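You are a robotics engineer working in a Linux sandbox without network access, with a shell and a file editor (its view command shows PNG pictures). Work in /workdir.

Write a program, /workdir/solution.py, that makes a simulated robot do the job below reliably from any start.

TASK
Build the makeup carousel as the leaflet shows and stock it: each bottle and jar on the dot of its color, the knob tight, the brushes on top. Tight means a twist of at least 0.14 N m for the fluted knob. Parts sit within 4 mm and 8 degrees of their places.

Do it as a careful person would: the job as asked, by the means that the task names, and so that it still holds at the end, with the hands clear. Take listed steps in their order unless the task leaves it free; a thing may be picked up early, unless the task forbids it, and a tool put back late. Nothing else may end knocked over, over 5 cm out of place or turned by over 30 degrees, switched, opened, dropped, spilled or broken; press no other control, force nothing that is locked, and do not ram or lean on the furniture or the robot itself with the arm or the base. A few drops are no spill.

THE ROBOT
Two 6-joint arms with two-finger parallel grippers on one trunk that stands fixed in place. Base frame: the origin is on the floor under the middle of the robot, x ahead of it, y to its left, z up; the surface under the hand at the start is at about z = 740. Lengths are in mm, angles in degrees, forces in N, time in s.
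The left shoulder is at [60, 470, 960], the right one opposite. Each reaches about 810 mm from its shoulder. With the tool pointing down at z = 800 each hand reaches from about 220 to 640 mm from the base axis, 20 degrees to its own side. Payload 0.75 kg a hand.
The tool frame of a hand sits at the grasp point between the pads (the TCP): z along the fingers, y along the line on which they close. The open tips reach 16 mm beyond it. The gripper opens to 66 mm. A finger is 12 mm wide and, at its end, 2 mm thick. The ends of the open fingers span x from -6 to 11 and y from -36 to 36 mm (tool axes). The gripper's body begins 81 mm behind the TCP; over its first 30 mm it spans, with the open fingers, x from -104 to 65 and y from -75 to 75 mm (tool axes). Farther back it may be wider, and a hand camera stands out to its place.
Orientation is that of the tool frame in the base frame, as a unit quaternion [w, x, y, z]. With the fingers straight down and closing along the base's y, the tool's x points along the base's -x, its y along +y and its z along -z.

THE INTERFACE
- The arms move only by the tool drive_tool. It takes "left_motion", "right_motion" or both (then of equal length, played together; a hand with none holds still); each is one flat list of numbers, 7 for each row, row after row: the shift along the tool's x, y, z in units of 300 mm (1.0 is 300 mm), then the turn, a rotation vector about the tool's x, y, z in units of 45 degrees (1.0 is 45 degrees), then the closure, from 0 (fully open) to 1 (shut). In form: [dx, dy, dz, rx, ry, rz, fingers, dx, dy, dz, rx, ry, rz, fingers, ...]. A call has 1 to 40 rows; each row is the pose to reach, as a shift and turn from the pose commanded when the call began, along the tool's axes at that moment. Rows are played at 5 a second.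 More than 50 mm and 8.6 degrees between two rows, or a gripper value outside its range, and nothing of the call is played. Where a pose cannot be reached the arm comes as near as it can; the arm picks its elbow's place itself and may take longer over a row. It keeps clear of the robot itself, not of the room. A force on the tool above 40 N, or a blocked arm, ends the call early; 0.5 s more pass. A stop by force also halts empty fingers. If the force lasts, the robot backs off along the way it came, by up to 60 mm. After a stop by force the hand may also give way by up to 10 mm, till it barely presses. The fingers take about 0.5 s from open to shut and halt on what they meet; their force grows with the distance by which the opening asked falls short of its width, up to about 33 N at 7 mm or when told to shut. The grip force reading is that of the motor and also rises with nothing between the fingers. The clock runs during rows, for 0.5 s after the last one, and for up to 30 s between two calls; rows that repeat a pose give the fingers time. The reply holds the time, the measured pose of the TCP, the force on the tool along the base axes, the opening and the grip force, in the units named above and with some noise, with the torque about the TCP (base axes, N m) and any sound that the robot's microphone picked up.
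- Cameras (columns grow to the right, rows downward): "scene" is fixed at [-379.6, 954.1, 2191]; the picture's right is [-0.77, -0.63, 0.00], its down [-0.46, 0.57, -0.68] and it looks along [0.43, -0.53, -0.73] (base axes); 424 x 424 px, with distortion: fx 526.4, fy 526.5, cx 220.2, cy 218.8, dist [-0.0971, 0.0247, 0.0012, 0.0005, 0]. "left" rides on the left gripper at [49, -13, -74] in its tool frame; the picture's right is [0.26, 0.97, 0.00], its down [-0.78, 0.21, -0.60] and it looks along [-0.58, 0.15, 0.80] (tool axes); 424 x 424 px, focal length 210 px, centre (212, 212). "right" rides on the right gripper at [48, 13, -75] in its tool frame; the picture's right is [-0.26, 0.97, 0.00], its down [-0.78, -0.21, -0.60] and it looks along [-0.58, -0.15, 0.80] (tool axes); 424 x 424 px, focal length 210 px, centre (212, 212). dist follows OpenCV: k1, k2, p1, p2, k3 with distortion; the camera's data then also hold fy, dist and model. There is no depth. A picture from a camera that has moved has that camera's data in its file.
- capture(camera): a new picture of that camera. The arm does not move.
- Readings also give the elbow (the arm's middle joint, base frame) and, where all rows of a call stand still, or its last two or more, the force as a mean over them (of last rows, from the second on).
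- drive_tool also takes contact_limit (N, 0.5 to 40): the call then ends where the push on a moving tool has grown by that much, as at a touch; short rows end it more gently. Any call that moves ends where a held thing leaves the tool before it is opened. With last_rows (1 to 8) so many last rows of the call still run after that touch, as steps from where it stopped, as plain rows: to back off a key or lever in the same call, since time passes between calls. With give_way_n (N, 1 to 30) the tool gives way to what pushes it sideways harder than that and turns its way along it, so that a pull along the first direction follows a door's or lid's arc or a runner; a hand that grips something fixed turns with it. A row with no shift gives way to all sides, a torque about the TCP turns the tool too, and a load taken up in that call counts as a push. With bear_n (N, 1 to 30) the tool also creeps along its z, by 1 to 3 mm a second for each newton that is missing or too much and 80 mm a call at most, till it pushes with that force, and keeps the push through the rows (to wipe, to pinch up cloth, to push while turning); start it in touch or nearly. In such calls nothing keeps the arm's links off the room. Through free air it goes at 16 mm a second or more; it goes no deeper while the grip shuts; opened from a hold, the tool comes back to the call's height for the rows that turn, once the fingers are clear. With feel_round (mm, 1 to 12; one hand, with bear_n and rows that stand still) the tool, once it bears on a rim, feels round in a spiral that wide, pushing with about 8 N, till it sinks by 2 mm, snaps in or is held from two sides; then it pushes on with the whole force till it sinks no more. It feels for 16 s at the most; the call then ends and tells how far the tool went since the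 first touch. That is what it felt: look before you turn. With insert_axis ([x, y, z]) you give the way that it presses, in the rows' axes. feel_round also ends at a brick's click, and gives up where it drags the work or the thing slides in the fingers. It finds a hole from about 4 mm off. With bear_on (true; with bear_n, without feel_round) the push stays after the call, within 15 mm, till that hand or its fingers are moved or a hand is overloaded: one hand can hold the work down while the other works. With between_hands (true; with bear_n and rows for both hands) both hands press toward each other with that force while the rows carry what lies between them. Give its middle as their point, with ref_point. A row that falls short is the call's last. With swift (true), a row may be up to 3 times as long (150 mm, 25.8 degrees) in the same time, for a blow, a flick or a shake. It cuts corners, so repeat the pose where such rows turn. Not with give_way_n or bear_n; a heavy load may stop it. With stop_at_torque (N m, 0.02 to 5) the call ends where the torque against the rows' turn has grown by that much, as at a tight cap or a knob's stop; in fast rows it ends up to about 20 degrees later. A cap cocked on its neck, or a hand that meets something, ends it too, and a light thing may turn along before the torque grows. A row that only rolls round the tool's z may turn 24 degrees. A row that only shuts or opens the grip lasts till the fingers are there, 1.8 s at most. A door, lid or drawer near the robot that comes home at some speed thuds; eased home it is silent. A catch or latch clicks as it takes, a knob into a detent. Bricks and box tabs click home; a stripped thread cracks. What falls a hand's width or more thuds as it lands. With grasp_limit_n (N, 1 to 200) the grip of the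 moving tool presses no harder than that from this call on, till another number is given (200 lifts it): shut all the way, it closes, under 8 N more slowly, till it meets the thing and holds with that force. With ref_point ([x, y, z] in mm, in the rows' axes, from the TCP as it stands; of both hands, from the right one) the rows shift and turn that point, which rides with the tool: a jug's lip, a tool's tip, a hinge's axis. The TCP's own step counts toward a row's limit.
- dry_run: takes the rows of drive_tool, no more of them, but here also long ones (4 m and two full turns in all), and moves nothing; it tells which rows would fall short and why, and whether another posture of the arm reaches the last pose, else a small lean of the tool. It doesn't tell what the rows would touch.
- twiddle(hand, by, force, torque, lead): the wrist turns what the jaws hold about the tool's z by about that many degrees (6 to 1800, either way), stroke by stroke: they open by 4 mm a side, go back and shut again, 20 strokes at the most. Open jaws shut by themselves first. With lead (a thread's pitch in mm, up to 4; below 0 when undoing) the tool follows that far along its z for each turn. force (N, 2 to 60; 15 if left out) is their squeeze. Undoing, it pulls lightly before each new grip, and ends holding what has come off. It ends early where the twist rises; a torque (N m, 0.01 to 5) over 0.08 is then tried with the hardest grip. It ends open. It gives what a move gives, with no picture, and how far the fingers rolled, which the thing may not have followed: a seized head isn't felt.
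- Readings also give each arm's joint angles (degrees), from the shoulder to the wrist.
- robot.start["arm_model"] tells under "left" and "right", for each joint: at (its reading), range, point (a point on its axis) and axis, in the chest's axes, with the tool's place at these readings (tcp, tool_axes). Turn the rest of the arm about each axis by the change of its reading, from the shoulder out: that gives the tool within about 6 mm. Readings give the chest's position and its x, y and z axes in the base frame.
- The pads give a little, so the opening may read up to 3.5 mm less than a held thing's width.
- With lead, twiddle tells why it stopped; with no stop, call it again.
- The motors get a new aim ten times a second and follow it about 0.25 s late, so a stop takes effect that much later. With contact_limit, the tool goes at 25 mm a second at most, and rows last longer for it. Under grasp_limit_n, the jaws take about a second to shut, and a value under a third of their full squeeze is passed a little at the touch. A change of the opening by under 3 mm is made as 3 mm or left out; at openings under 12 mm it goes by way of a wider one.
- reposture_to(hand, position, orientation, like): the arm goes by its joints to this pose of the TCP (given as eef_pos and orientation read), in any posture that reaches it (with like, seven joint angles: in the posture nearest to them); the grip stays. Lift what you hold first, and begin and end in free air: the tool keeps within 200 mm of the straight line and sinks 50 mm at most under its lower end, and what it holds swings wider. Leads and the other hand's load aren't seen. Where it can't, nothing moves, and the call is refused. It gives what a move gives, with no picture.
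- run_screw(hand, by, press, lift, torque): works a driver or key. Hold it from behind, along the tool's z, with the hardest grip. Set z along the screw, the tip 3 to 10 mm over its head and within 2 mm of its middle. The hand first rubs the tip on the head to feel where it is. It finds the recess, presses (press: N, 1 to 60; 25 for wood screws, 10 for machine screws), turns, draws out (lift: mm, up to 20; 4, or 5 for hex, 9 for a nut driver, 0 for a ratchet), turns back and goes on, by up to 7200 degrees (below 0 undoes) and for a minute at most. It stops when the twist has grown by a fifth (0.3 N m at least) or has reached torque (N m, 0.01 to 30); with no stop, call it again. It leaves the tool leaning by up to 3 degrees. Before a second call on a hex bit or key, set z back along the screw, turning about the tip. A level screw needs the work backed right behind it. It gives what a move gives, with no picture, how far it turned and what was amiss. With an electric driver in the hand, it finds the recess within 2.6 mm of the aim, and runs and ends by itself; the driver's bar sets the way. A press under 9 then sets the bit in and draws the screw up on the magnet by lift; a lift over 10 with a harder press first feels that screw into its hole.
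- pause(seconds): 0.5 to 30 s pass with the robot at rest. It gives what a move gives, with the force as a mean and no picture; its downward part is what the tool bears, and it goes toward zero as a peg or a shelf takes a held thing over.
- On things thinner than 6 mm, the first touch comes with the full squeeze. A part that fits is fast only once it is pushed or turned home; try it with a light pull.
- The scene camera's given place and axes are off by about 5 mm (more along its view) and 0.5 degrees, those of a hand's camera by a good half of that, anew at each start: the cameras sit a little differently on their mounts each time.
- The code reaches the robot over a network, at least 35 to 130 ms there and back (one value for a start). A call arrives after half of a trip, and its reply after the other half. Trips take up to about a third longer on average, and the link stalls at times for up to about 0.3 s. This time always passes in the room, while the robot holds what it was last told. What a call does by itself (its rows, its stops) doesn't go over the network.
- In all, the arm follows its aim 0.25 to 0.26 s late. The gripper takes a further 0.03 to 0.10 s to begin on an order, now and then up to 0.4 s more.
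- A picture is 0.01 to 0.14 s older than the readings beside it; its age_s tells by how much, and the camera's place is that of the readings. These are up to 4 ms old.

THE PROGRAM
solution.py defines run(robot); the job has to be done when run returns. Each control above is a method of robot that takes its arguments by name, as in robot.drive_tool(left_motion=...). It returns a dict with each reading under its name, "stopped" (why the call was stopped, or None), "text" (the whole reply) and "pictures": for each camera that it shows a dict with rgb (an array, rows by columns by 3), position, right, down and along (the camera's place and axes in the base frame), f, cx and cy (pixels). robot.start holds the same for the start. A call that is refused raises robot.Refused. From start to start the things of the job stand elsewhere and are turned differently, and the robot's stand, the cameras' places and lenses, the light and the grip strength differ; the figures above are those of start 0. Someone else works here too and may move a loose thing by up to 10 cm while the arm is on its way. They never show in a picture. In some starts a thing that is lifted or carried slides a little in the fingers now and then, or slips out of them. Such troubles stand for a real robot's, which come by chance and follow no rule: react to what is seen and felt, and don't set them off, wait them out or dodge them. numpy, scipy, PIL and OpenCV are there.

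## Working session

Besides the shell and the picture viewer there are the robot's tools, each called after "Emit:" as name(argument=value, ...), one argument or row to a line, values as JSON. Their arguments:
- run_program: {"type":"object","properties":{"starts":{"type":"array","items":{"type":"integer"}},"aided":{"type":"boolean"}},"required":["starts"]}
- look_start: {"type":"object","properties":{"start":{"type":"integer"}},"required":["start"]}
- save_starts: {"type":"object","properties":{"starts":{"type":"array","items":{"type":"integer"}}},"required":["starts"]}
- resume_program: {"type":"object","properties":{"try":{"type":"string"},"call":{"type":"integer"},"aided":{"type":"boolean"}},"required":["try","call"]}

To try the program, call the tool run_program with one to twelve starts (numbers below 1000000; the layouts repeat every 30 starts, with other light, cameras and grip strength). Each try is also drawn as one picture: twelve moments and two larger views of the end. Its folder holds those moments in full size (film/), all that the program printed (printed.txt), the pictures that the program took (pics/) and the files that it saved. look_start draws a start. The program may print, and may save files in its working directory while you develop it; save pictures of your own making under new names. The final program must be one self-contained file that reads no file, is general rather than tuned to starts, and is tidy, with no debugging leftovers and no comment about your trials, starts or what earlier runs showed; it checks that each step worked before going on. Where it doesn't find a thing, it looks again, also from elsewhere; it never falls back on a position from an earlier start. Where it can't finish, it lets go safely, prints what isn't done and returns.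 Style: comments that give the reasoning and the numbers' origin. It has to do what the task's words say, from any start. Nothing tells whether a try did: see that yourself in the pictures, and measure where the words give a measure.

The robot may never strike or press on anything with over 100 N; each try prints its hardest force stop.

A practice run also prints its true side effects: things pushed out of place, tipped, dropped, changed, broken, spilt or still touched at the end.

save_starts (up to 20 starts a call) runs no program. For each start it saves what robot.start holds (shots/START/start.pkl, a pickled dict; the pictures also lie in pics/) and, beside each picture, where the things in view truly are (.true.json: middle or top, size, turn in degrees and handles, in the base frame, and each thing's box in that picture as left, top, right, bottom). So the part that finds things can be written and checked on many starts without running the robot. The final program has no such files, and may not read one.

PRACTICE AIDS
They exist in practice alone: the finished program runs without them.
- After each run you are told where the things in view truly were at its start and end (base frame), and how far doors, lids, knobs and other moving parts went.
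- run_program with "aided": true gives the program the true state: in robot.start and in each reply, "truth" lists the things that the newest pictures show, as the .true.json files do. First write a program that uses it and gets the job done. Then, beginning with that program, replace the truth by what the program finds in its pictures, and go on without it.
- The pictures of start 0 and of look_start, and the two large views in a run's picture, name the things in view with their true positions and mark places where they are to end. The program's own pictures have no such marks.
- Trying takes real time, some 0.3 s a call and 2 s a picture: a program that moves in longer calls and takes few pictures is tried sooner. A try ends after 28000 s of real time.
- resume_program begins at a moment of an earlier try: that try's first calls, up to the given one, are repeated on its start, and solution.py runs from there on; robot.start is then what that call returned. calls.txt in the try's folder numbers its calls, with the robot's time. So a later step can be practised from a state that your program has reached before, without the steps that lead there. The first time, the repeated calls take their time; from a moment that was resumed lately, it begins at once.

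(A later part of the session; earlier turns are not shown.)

View /workdir/v/a.png

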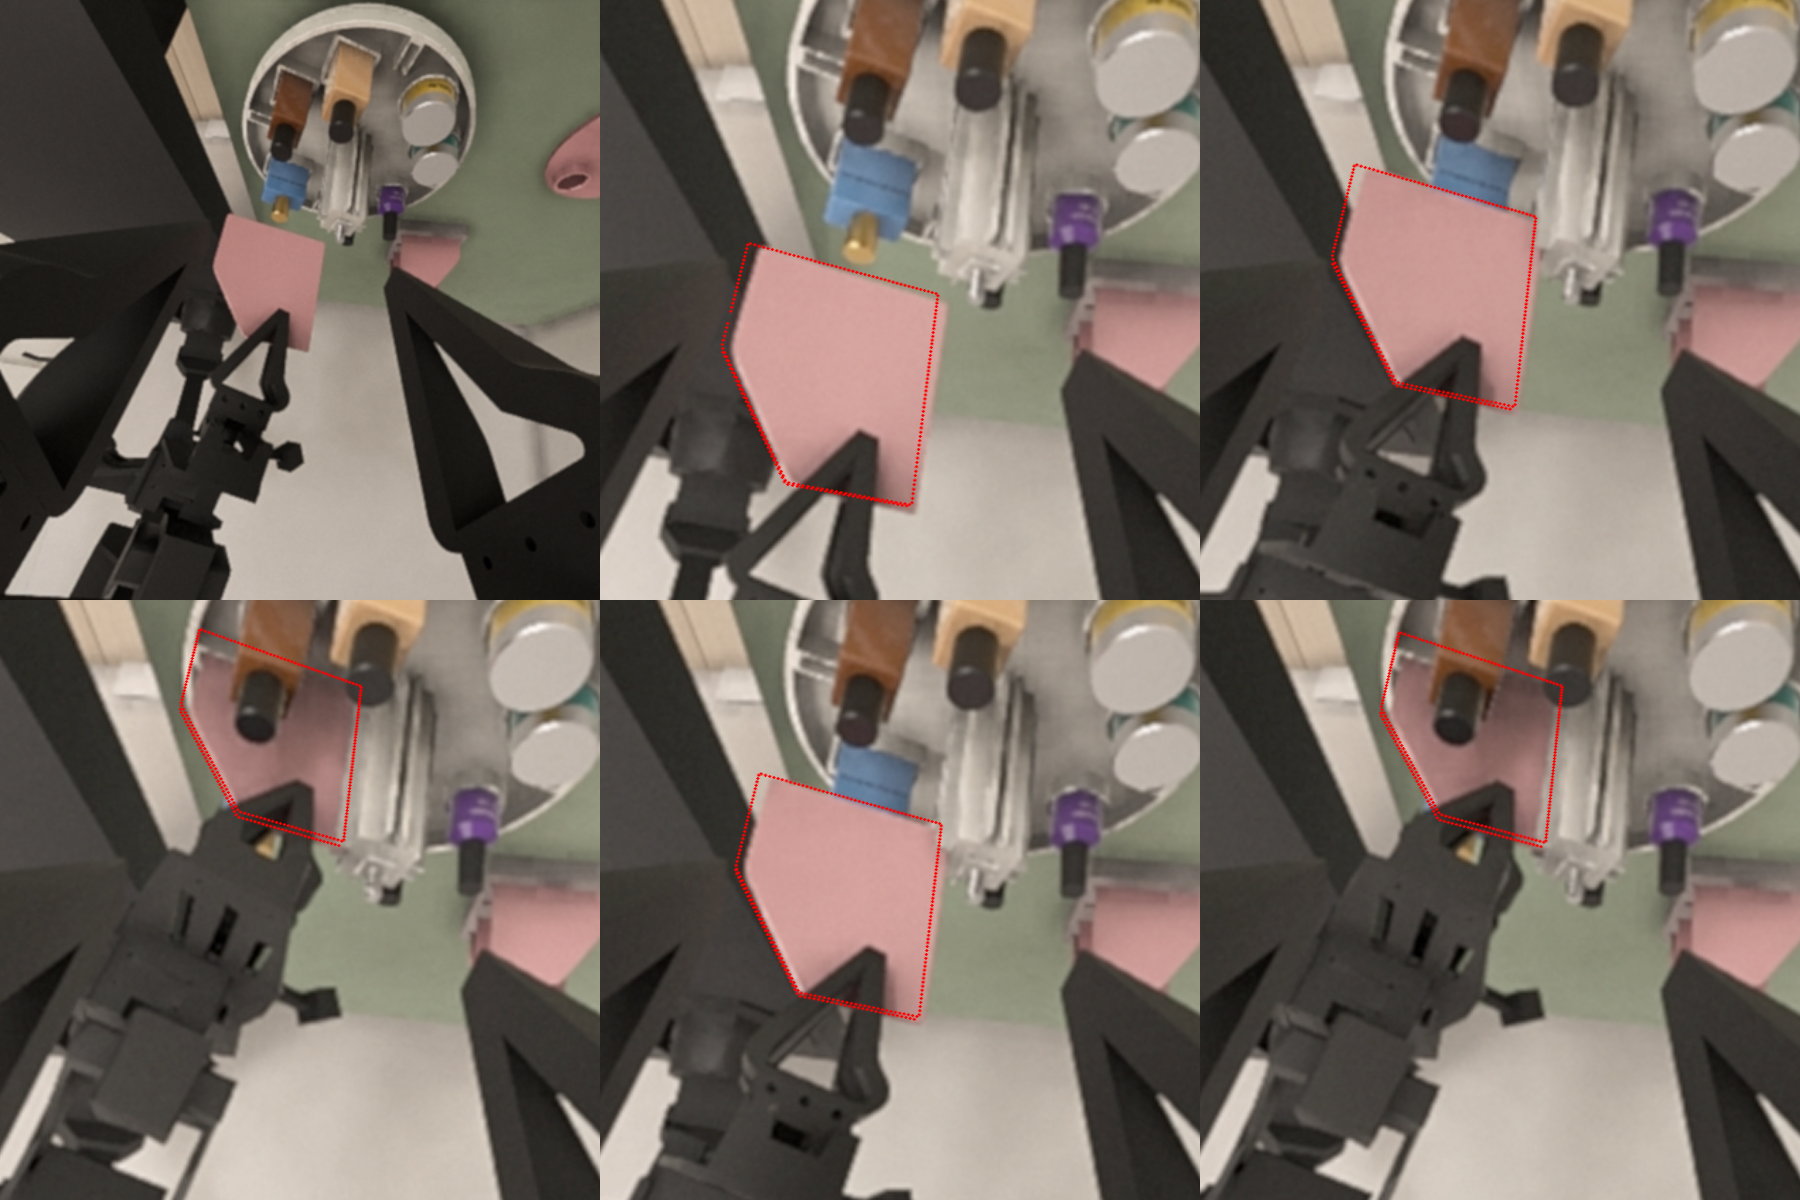

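```bash
cd /workdir; for s in 34 15; do echo == $s; awk '/MARK column/{f=1} f' runs/033_start$s/log.txt | grep -v -E "rocked|held right|spot turn|lowered [1-9][0-9] " | cut -c1-115 | awk '/Try 3/{exit} {print}' | tail -48; done
```

```text
== 34
542 held left [-1.72  0.    0.35 -0.   -0.61  0.  ] 0.79 0.38
542 lie [ 5.07 -1.66 -0.44 -0.28 -0.82  1.52] 0.2 [0.7, 1.1, 1.2]
542 SAY Try 1 with the divider: the divider sticks.
543 MARK trouble1 1232 58 249
550 post [-0.27  1.11  0.02  0.11 -0.1  -0.13] 0.73 0.26
552 held left [ 3.6  -0.   -3.69  0.   -0.04  0.  ] 0.87 0.72
557 held left [-1.11 -0.    1.53  0.    6.07  0.  ] 0.86 0.72
557 lie [  1.66  -6.09 103.06   0.     4.19   1.17] 0.8 [6.8, 11.2, 15.3]
560 held left [-0.07 -0.    0.35  0.    0.23  0.  ] 0.91 0.8
565 held left [-0.44 -0.    0.8   0.    0.18  0.  ] 0.91 0.77
565 lie [ 1.18  0.62 87.05  0.44  0.56 -0.34] 0.1 [-3.0, -4.8, 0.0]
573 lowered 8 [ 0.03 -0.09  9.86 -0.13 -0.25 -0.27] [2.2, 3.0, 4.4]
574 lowered 0 [ 2.93 -0.34  7.1  -0.15 -0.99 -0.16] [-0.5, -0.5, 10.5]
577 held left [-1.85  0.    0.42 -0.    0.    0.  ] 0.82 0.5
578 lowered 1 [ 4.58 -0.59  6.6  -0.41 -0.89  0.2 ] [4.5, 5.8, 7.6]
581 held left [-0.39  0.    0.15 -0.   -0.1   0.  ] 0.8 0.5
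582 lowered 0 [ 4.46  0.34  8.29 -0.27 -1.17  0.84] [0.5, 0.7, 9.6]
585 held left [-0.57  0.    0.27 -0.    0.7   0.  ] 0.78 0.53
586 lowered 3 [ 5.74 -1.29  8.59 -0.81 -1.05 -0.3 ] [7.2, 10.3, 9.8]
589 held left [ 0.39  0.   -0.16 -0.   -0.87  0.  ] 0.81 0.53
590 lowered 3 [ 3.84  1.62  9.2  -0.24 -0.96  2.18] [-4.7, -6.8, 4.1]
593 held left [ 0.27  0.   -0.27 -0.   -0.67  0.  ] 0.82 0.54
594 lowered 5 [ 4.39 -2.64 13.67 -0.47 -0.86 -2.18] [-6.7, -8.5, 5.7]
597 held left [ 0.24  0.   -0.4  -0.   -0.81  0.  ] 0.82 0.55
600 held left [-0.05  0.    0.15 -0.   -0.01  0.  ] 0.78 0.55
600 lie [ 2.73 -1.24 17.7  -0.39 -1.39  0.76] 0.5 [2.0, 2.5, 0.6]
600 SAY Try 2 with the divider: the divider sticks.
601 MARK trouble2 1467 60 249
606 spot rack [ 0.43 -0.6   0.19  0.05] 0.83 0.46
612 lie [ 1.09  0.46  6.5   0.39 -0.2   1.1 ] 0.0 [-0.1, -1.1, 4.0]
613 lowered -2 [ 1.9   0.81  2.78 -0.16 -0.21  0.58] [-2.8, -0.9, 12.0]
615 lie [ 2.17  0.27  2.59 -0.08 -0.28  1.11] 0.0 [-0.3, 0.5, 4.3]
620 spot rack [ 0.34  0.53  0.22 -0.24] 0.89 0.56
620 plan divider right 1.2 10
622 spot rack [-0.46 -0.45  0.29 -0.04] 0.76 0.53
624 spot rack [-0.2   0.31  0.1  -0.06] 0.85 0.49
628 grip 3.0 [-0.27  0.18  0.87  0.4   0.19  0.2 ]
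634 post [-1.23  1.4   0.2   0.09 -0.09  0.13] 0.71 0.26
636 held left [ 0.31 -0.   -4.9   0.   -0.53  0.  ] 0.84 0.72
643 held left [-1.43 -0.    3.13  0.    1.34  0.  ] 0.9 0.8
643 lie [  3.02  -3.54 101.59  -1.19  -0.05   0.41] 0.1 [7.0, 11.1, 8.3]
646 held left [-0.09  0.    0.38 -0.   -0.02  0.  ] 0.94 0.8
652 held left [-1.02  0.    1.23 -0.    0.03  0.  ] 0.89 0.78
652 lie [ 2.06  1.18 89.51  0.11  0.18  0.12] 0.2 [-0.4, 0.1, 3.1]
662 lowered 5 [ 1.75 -0.06  6.75 -0.25 -0.5   0.04] [2.1, 3.5, 3.6]
663 lowered -2 [ 1.6   0.11 -1.26 -0.07 -0.25  0.27] [-1.0, 1.4, 5.2]
666 held left [-1.84  0.    0.7  -0.   -1.44  0.  ] 0.8 0.38
666 lie [ 6.4   0.6  -2.53 -0.01 -1.74 -0.75] 0.1 [0.3, 2.8, 1.6]
== 15
627 lowered -1 [ 2.72 -0.65  2.81 -0.25 -0.66  0.06] [-2.5, -4.6, 5.3]
630 held left [-2.71  0.    1.99 -0.   -0.53 -0.  ] 0.71 0.49
630 slid? [-2.87  0.    2.23 -0.   -0.36 -0.  ] 0.73 0.5
630 lie [ 7.02 -1.26  0.77 -0.61 -1.17  0.24] 0.0 [-4.2, -6.8, -0.2]
630 SAY Try 1 with the divider: the divider sticks.
631 MARK trouble3 1545 71 249
638 post [ 1.43  0.65  0.61 -0.01  0.04 -0.03] 0.76 0.23
640 held left [ 4.24  0.   -5.92  0.    0.31  0.  ] 0.93 0.72
647 post [ 2.03  0.57  0.57 -0.05  0.1   0.16] 0.78 0.22
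649 held left [-0.45 -0.    1.19  0.    0.11 -0.  ] 0.82 0.73
656 held left [-0.82 -0.   -1.9   0.    0.27 -0.  ] 0.76 0.7
656 lie [-2.9   3.06 90.35 -0.78  0.23  0.65] 1.1 [-1.0, -2.4, 2.8]
659 held left [-0.38 -0.   -0.73  0.    0.27 -0.  ] 0.81 0.73
664 held left [-0.2  -0.   -0.78  0.    0.02 -0.  ] 0.7 0.71
664 slid? [-0.21 -0.   -0.78  0.    0.03 -0.  ] 0.7 0.71
664 lie [-2.9   2.99 91.74 -0.68 -0.5   0.44] 1.2 [8.1, 15.5, 0.4]
667 held left [-0.34 -0.   -0.73  0.    0.03 -0.  ] 0.74 0.73
671 held left [-0.14 -0.   -0.04  0.    0.05 -0.  ] 0.71 0.7
671 slid? [-0.13 -0.   -0.04  0.    0.05 -0.  ] 0.72 0.7
671 lie [-3.62  3.44 87.01 -0.3  -0.08  0.43] 1.1 [-6.3, -12.1, -2.5]
674 held left [ 0.23 -0.   -0.36  0.   -0.08 -0.  ] 0.74 0.73
679 held left [-0.17 -0.   -0.17  0.    0.16 -0.  ] 0.79 0.71
679 lie [-4.17  3.54 89.71 -1.58 -1.64 -1.69] 2.6 [1.1, 2.2, 4.2]
682 held left [ 0.08 -0.   -0.2   0.   -0.19 -0.  ] 0.72 0.73
685 held left [-0.28 -0.   -0.32  0.    0.12 -0.  ] 0.74 0.71
685 lie [-2.99  5.09 90.71 -1.69 -1.34 -1.4 ] 2.3 [-0.1, 0.4, 3.4]
688 held left [ 0.1  -0.   -0.05  0.    0.02 -0.  ] 0.75 0.73
693 held left [ 0.06 -0.    0.1   0.    0.14 -0.  ] 0.77 0.71
693 lie [-2.33  1.48 89.83 -0.78 -0.5  -0.61] 1.2 [-0.7, 0.6, 3.4]
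703 held left [-1.23  0.   -0.19 -0.    0.9   0.  ] 0.72 0.62
703 slid? [-2.44  0.   -0.15 -0.    2.35 -0.  ] 0.69 0.62
707 held left [ 0.3  -0.   -2.14  0.   -1.72  0.  ] 0.66 0.63
707 slid? [ 0.4   0.   -2.24 -0.   -1.86  0.  ] 0.65 0.63
711 held left [-0.47  0.   -0.68 -0.    0.42  0.  ] 0.75 0.63
715 held left [-0.05 -0.   -1.35  0.   -0.34  0.  ] 0.72 0.63
719 held left [-0.4   0.   -1.19 -0.   -0.02  0.  ] 0.69 0.63
719 slid? [-0.61 -0.    0.87 -0.   -1.69 -0.  ] 0.68 0.63
722 lowered 3 [ 2.91 -6.38 12.86 -0.75 -0.88 -2.  ] [0.3, -0.2, 11.0]
725 held left [ 0.35  0.   -1.16 -0.    0.01  0.  ] 0.65 0.61
725 slid? [-0.69 -0.    2.96 -0.   -1.08 -0.  ] 0.72 0.59
728 held left [-0.19 -0.   -0.01  0.   -0.02  0.  ] 0.71 0.61
728 slid? [-1.17  0.    3.83 -0.   -0.72  0.  ] 0.66 0.59
728 lie [-0.   -4.84 16.42 -0.77 -0.05  0.37] 0.0 [2.6, 6.5, 2.9]
728 SAY Try 2 with the divider: the divider sticks.
729 MARK trouble4 2057 103 249
734 spot rack [0.46 0.   0.38 0.  ] 0.86 0.71
740 lie [11.12  8.82 29.27  0.42 -2.59  1.64] 0.0 [-0.8, 2.6, 36.3]
742 spot rack [-0.9   0.24  0.43 -0.29] 0.85 0.65
```

```bash
cd /workdir; wc -l src/*.py; ls runs | tail -30
```

```text
   116 src/a_head.py
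   133 src/b_shape.py
   203 src/c_parts.py
   199 src/d_view.py
    87 src/e_kin.py
    89 src/f_cal.py
   180 src/g_arm.py
   196 src/h_find.py
   245 src/i_world.py
   303 src/j_plan.py
   362 src/k_hands.py
   332 src/l_job.py
  2445 total
030_start24
030_start25
030_start26
030_start27
030_start28
030_start29
031_start0
031_start1
031_start10
031_start11
031_start12
031_start2
031_start24
031_start26
031_start4
031_start6
031_start8
031_start9
032_start1
032_start12
032_start2
032_start24
032_start4
032_start6
033_start1
033_start12
033_start15
033_start24
033_start34
033_start9
```

```bash
cd /workdir; cat src/k_hands.py
```

```text
# ------------------------------------------------------------------------------- looking

def rest_pose(side):
    return leaning((300, -470 * MIRROR[side], 1080), 0, 0)


# The right hand's views for the survey (x, y, z, yaw, tilt), mirrored for the left one. They
# cover the table between them, and differ in every joint, which the calibration needs.
VIEWS = ((260, -440, 1030, 15, -10), (420, -480, 1090, 105, -20), (480, -500, 1090, 90, -10),
         (400, -500, 1040, -30, 0), (360, -380, 1060, 15, -20), (340, -260, 1030, 15, -20),
         (460, -180, 1060, -60, -10), (360, -60, 1000, 60, -10), (260, -100, 1030, 30, -10))
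RESTING = (6, 6, 0.15, 0.1, 0.1, 4)   # spreads of a thing that can only have slid and turned
# Of an outline in its right place, 0.65 and more lies on edges; in a wrong place, under 0.5.
SEEN = 0.56
GLIMPSE = 0.08   # a smaller share of an outline tells nothing


class Eyes:
    """Moves the hand cameras about, and keeps the world model true to their pictures."""

    def __init__(self, robot):
        self.world = World()
        self.arms = [Arm(robot, "left"), Arm(robot, "right")]
        self.planner = Planner(self.world, self.arms)

    def other(self, arm):
        return self.arms[arm is self.arms[0]]

    def tour(self, arm, aside=0):
        """Pictures of an arm's half of the table, taken from high above anything on it."""
        s, pictures = MIRROR[arm.side], []
        for x, y, z, yaw, tilt in VIEWS:
            T = leaning((x - abs(aside) / 2, y * s, z), (yaw + aside) * s, tilt)
            arm.track(swing(arm.q, arm.reading_for(T)))
            pictures.append(arm.look())
        arm.track(swing(arm.q, arm.reading_for(rest_pose(arm.side))))
        return pictures

    def survey(self, aside):
        """Calibrates both arms and finds the kit, with the views turned aside by some degrees."""
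        for arm in self.arms:
            arm.calibration = Calibration(arm.side)
            arm.track(swing(arm.q, arm.reading_for(rest_pose(arm.side))))
        tours = [self.tour(arm, aside) for arm in self.arms]
        own_fingers = [finger_sighting(tour, OPEN) for tour in tours]
        adjust(own_fingers, {})
        pictures = tours[0] + tours[1]
        for p in pictures:
            p.cover_fingers(OPEN)
        sightings, places = colour_sightings(pictures)
        adjust(own_fingers + sightings, places)
        # The landmarks' edges sharpen the calibration enough to tell the smaller things apart.
        for kinds in (LANDMARKS, KIT):
            missing = self.world.search(kinds, pictures)
            self.world.refine(pictures, own_fingers)
        if missing:
            raise Trouble("not found: " + ", ".join(kind.name for kind in missing))
        self.world.table = Table(pictures, self.world.things)
        self.world.unpack_rack()

    def park(self, arm):
        if norm(arm.T[:2, 3] - rest_pose(arm.side)[:2, 3]) > 40 or arm.T[2, 3] < 1040:
            arm.track(self.planner.route(arm, rest_pose(arm.side)))

    def travel(self, arm, T):
        if self.other(arm).closure < 1:
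            self.park(self.other(arm))
        arm.track(self.planner.route(arm, T))

    def view(self, arm, point, distance, turned=0):
        """A picture of a point from above."""
        self.travel(arm, self.planner.viewpoint(arm, point, distance, turned))
        arm.open_to(OPEN)
        return arm.look()

    def spot(self, thing, picture, span=3, enough=SEEN):
        """Corrects the place of a thing at rest. Returns whether it is there, or None if it is hidden."""
        fit = self.world.sight(thing, picture, span, RESTING)
        if fit.visible > GLIMPSE and fit.match < 0.7 and thing.kind in (TURNTABLE, DECK):
            # These turn at a touch, with all that is on them.
            before = thing.local
            self.world.find_turn(thing, [picture], np.arange(-44, 45, 2), 5)
            fit = max(fit, self.world.sight(thing, picture, 5, RESTING), key=evidence)
            thing.local = before
        self.log("spot", thing.name, offset(thing.T, picture.camera @ fit.T)[[0, 1, 2, 5]], round(fit.match, 2), round(fit.visible, 2))
        if fit.visible < GLIMPSE:
            return None
        if fit.match > enough:
            thing.slide(picture.camera @ fit.T)
        return fit.match > enough

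    def find_again(self, thing):
        """Looks for a thing round its last place, and then all over the table, standing or toppled.
        Returns whether it was found."""
        arm, last, pictures = self.planner.nearer_arm(thing.spot), np.array([*thing.spot, TABLE_Z]), []

        def found():
            return (self.world.locate(thing, pictures, may_lie=True)
                    and self.spot(thing, self.world.best_views(thing, pictures)[0], 6))

        for turned in (0, 70, -70):
            pictures.append(self.view(arm, last, 330, turned))
            if self.spot(thing, pictures[-1], 6, 0.7) or (len(pictures) > 1 and found()):
                return True
        for arm in self.arms:
            self.park(arm)
        pictures = self.tour(self.arms[0]) + self.tour(self.arms[1])
        return bool(found())

    def gauge(self, arm, thing):
        """Takes out what height error the survey has left, by how big a wide part looks from close
        by. Returns the pictures."""
        pictures = [self.view(arm, thing.T[:3, 3], 220, turned) for turned in (50, -50)]
        fits = [(p, self.world.sight(thing, p, 6, (5, 5, 5, 1, 1, 4))) for p in pictures]
        poses = [p.camera @ fit.T for p, fit in fits if fit.match > SEEN]
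        self.log("gauge", arm.side, [(round((p.camera @ f.T)[2, 3] - thing.T[2, 3], 1), round(f.match, 2)) for p, f in fits])
        if poses:
            arm.calibration.sag += np.clip(np.mean([T[2, 3] for T in poses]) - thing.T[2, 3], -4, 4)
        self.spot(thing, pictures[-1], 6)
        return pictures

    def post(self, arm, seat):
        """A hand sees its own divider edge on. This posts the other hand where it sees its face."""
        helper, guide = self.other(arm), seat.guide
        self.spot(guide, arm.look(), 4)
        T = self.planner.lookout(helper, arm, seat)
        if T is not None:
            self.travel(helper, T)
            helper.open_to(OPEN)
            # The arms' calibrations differ by a millimetre or two. What both see takes that out.
            picture = helper.look()
            fit = self.world.sight(guide, picture, 4, (3, 3, 1.5, 0.2, 0.2, 0.5))
            self.log("post", offset(guide.T, picture.camera @ fit.T), round(fit.match, 2), round(fit.visible, 2))
            helper.skew = guide.T @ inverse(picture.camera @ fit.T) if fit.match > SEEN else np.eye(4)

    def fit_held(self, arm, picture, spreads, may_slide=True):
        """Corrects how the load lies in the fingers, within spreads in the tool's axes. Returns by
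        how much (mm) its foot was off, or None if it is not to be made out."""
        thing, about = arm.held, inverse(arm.held.local) @ pose(PAD)
        expected, others = inverse(picture.camera) @ thing.T, self.world.in_the_way(thing, picture.camera)
        fit = picture.fit(thing.kind.shape, expected, firmness(spreads, about), others, (6, 4, 3, 2, 1.5, 1.5))
        self.log("held", picture.calibration.side, offset(expected @ about, fit.T @ about), round(fit.match, 2), round(fit.visible, 2))
        if fit.visible < GLIMPSE:
            return 0.0
        # Between flat pads it can slide two ways and swing about the line on which they close.
        for far, good in ((9, 0.72), (21, 0.6)):
            if may_slide and fit.match < good:
                slides = itertools.product(range(-far, far + 1, 3), range(-6, 22, 3), range(-15 - far, 16 + far, 4))
                poses = [thing.T @ about @ nudge((x, 0, z, 0, swung, 0)) @ inverse(about) for x, z, swung in slides]
                best = self.world.sight_among(thing, picture, poses, 3, firmness(np.maximum(spreads, (4, 0, 4, 0, 5, 0)), about))
                self.log("slid?", offset(expected @ about, best.T @ about), round(best.match, 2), round(best.visible, 2))
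                fit = best if best.match > 0.65 and evidence(best) > 1.2 * evidence(fit) else fit
        if fit.match < 0.45:
            return None
        thing.put(picture.camera @ fit.T, arm)
        return norm(offset(expected, fit.T)[:3])

    def see_held(self, arm, picture):
        """Like fit_held, with each camera trusted for what it can tell."""
        if arm.held.kind is not DIVIDER:
            return self.fit_held(arm, picture, (0.7, 0.4, 0.3, 0.5, 1.5, 1.5))
        helper, slid = self.other(arm), 0.0
        if helper.skew is not None:
            slid = self.fit_held(arm, helper.look(), (2, 0.02, 2, 0.02, 3, 0.02))
        self.fit_held(arm, picture, (0.02, 0.4, 0.02, 0.5, 0.02, 1.5), may_slide=False)
        return slid

    def see_pressing(self, arm, seat):
        """Looks how the load lies while it may press on its seat. Returns the nudge of its lead from
        where that belongs, and by how many degrees the push rocks the carousel."""
        picture, guide, lead = arm.look(), seat.guide, pose(arm.held.kind.lead)
        self.see_held(arm, picture)
        T = guide.T
        if guide.kind in (TURNTABLE, DECK):
            # It rocks about the edge of the glide ring, by up to 5 degrees.
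            ring = self.world.one(RING)
            pivot = upright(*ring.spot, ring.T[2, 3] + RING.height, heading((seat.T @ lead)[:2, 3] - ring.spot))
            pivot = pivot @ pose((RING.radius, 0, 0))
            poses = [pivot @ nudge((0, 0, 0, 0, rock, 0)) @ inverse(pivot) @ spun(T, yaw)
                     for rock in (0, 2.5, 5) for yaw in (-3, 0, 3)]
            fit = self.world.sight_among(guide, picture, poses, 2, firmness((2, 2, 0.3, 1, 2, 4), inverse(T) @ pivot))
            self.log("rocked", offset(T, picture.camera @ fit.T), round(fit.match, 2), round(fit.visible, 2))
            if fit.visible > GLIMPSE:
                T = picture.camera @ fit.T if fit.match > SEEN else T
        lie = offset(T @ inverse(guide.T) @ seat.T @ lead, arm.held.T @ lead)
        self.log("lie", lie, round(lean_of(T), 1), arm.reply[arm.side + "_force"])
        return lie, lean_of(T)

    def see_seated(self, thing, picture):
        """Whether a picture shows a thing in its seat (True), amiss near it (its pose) or not at all (None)."""
        seat, radius = thing.seat, thing.ball[1]
        if thing.kind is DIVIDER and abs(unit(picture.camera[:3, 3] - thing.ball[0]) @ thing.T[:3, 1]) < 0.25:
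            return None   # edge on
        self.spot(seat.guide, picture)
        fit = self.world.sight(thing, picture, 2, (0.7, 0.7, 4, 0.7, 0.7, 2))
        if fit.match < 0.68 and fit.visible > GLIMPSE:
            leans = np.arange(-3, 4) * min(8, 200 / radius)
            poses = [raised(thing.T, height) @ nudge((0, 0, 0, a, b, c)) for height, a, b, c in itertools.product(
                np.linspace(0, min(seat.entry + 2, 24), 3), leans, leans, leans[::3] if thing.kind.period else [0])]
            amiss = self.world.sight_among(thing, picture, poses, 6, firmness((3, 3, 4, 4, 4, 6)))
            fit = amiss if evidence(amiss) > 1.2 * evidence(fit) else fit
        T = picture.camera @ fit.T
        d = offset(thing.T, T)
        self.log("after", d, round(fit.match, 2), round(fit.visible, 2))
        if fit.match < 0.6 or fit.visible < GLIMPSE:
            return None
        # The turntable is judged by its height alone: it hides the foot, which may have been pushed.
        aside = norm(d[:2]) * (thing.kind is not TURNTABLE)
        return True if aside < 4.5 and d[2] < min(6, seat.entry / 2) and lean_of(T) < 6 else T


# ------------------------------------------------------------------------------ handling

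class Hands(Eyes):
    """Picks things up and sets them down."""

    def confirm(self, thing, picture, span):
        # Seen edge on, a divider hardly shows its place. What it stands in does, if less sharply.
        shown, enough = (thing.parent, 0.45) if thing.kind is DIVIDER else (thing, SEEN)
        if not self.spot(shown, picture, span, enough):
            raise Trouble("the %s is not where it was" % thing.name)

    def pick(self, thing, plan):
        arm, width = plan.arm, thing.kind.grip.width
        T = thing.T @ plan.grasp
        depth = thing.depth(T)
        behind = T @ pose((0, 0, max(depth + 50, TRAVEL_Z - T[2, 3] + 17) / T[2, 2]))
        direct = lean_of(T) > 135 and strain(arm.calibration.reading_for(behind)) < np.inf
        if direct:
            self.travel(arm, behind)
            arm.open_to(OPEN)
        self.confirm(thing, arm.look() if direct else self.view(arm, thing.T[:3, 3], 260), 8)
        over = raised(thing.T @ plan.grasp, depth + 12)
        if direct:
            arm.line(over, 15)
        else:
            self.travel(arm, over)
        self.confirm(thing, arm.look(), 5)
        arm.open_to(plan.opening)
        T = thing.T @ plan.grasp
        arm.line(raised(T, depth + 3), 15)
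        arm.line(T, 8)
        arm.settle(T, PAD, (1.2, 1.2, 1.3, 2, 2, 2), 4)
        arm.shut()
        self.log("grip", arm.gap, offset(T, arm.T))
        if not max(width - 4, 1.2) < arm.gap < width + 2:
            arm.open_to(plan.opening)
            raise Trouble("the fingers missed the " + thing.name)
        # The fingers have centred it between them, and squared it up if it has flat sides.
        miss = carry(inverse(arm.T) @ T, PAD) - PAD
        thing.parent, thing.local = arm, pose(miss * (1, 0, 1)) @ inverse(plan.grasp)
        arm.held = thing

    def at(self, arm, seat, height):
        """The tool's pose that holds its load so far above a seat."""
        return raised(seat.T @ inverse(arm.held.local), height)

    def height(self, arm, seat):
        return arm.held.T[2, 3] - seat.T[2, 3]

    def aim(self, arm, seat):
        """Looks at the load and at its seat. Returns by how much the load had slid, or None."""
        picture = arm.look()
        slid = self.see_held(arm, picture)
        if seat.guide and self.spot(seat.guide, picture, 4) is False and seat.guide.parent is None:
            raise Trouble("the %s is not where it was" % seat.guide.name)
        return slid

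    def bring(self, arm, seat):
        """Brings the load over a seat and looks at both. Returns the seat, turned to suit the arm."""
        for _ in range(3):
            turned = self.planner.best_turn(arm, seat)
            if turned is None:
                raise Trouble("the %s cannot be set down the way it lies in the fingers" % arm.held.name)
            self.travel(arm, self.at(arm, turned, seat.entry + 25))
            if arm.held.kind is DIVIDER and seat.host.kind is TURNTABLE:
                self.post(arm, turned)
            slid = self.aim(arm, seat)
            if slid is None and seat.host:
                raise Trouble("the %s does not lie in the fingers as it should" % arm.held.name)
            if slid is None or slid < 6:
                break
        return turned

    def enter(self, arm, seat):
        """Gets the load started in its seat. The joints scatter by about as much as the seats
        forgive, so it may land on the rim: then it is lifted and tried again, a little aside."""
        thing = arm.held
        for attempt in range(24):
            # The golden angle spreads the later tries evenly round the aim.
            aside = turn(2, 137.5 * attempt)[:, 0] * seat.play / 2 * np.sqrt(max(attempt - 2, 0))
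            if thing.kind is DIVIDER and seat.host.kind is TURNTABLE:   # its groove is 7 mm deep
                aside += 1.5 * seat.T[:3, 0]
            arm.line(shifted(self.at(arm, seat, seat.entry + 3), aside), 8)
            if attempt:
                self.aim(arm, seat)
            over = shifted(self.at(arm, seat, seat.entry + 3), aside)
            arm.settle(over, carry(thing.local, thing.kind.lead), (0.8, 0.8, 2, 1.5, 1.5, 2), 3)
            for push in (0, 4):
                arm.line(raised(over, -3 - min(9, seat.entry + 1.5) - push), 4, free=False)
                lie, rock = self.see_pressing(arm, seat)
                if askew(lie):
                    break
                if lie[2] < seat.inside:
                    return
                if lie[2] > seat.entry - 2 or rock > 2.5:
                    break
        raise Trouble("the %s does not go into its place" % thing.name)

    def lower(self, arm, seat):
        """Lowers the load until the seat bears it. Where it sticks, it is eased, and turned a little."""
        for stalls, wiggle in enumerate((0, 0, 1.2, -1.2, 2.4, -2.4)):
            height = goal = self.height(arm, seat)
            while 1.5 < height < goal + 3.5:
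                goal = max(height - 10, -2.1)
                T = spun(self.at(arm, seat, goal), wiggle, carry(seat.T, arm.held.kind.lead))
                arm.line(T, 5, free=False)
                height = self.height(arm, seat)
                self.log("lowered", round(goal), offset(seat.T, arm.held.T), arm.reply[arm.side + "_force"])
            if height < 3.5 or (seat.host is None and stalls):
                break
            arm.line(self.at(arm, seat, height + 3), 6, free=False)
            self.aim(arm, seat)
        arm.relax()

    def release(self, arm, T, parent=None):
        """Lets go of the load, which is then at T, and rises clear of it."""
        thing, arm.held = arm.held, None
        thing.put(T, parent)
        arm.open_to(thing.kind.grip.width + 9)
        arm.line(raised(arm.T, max(thing.depth(arm.T), 0) + 21), 12)

    def set_down(self, arm, seat):
        """Sets the load on the table."""
        seat = self.bring(arm, seat)
        arm.line(self.at(arm, seat, 6), 10)
        self.lower(arm, seat)
        self.release(arm, pose((*arm.held.spot, seat.T[2, 3]), seat.T[:3, :3]))

    def insert(self, arm, seat):
        """Puts the load into a seat. Returns the seat, as it was turned."""
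        seat = self.bring(arm, seat)
        try:
            self.enter(arm, seat)
            self.lower(arm, seat)
            lie, _ = self.see_pressing(arm, seat)
            # What sticks in the last part of the way drops home as the fingers open.
            if askew(lie) or lie[2] > min(seat.inside, 10):
                raise Trouble("the %s sticks" % arm.held.name)
        except Trouble:
            if arm.grips:
                raise
            # It has left the fingers right over its seat. The check will show where it went.
        self.release(arm, seat.T, seat.host)
        return seat


def askew(lie):
    """Whether a part lies too far aside or leans too much to be in its seat."""
    return norm(lie[:2]) > 4 or norm(lie[3:5]) > 7
```

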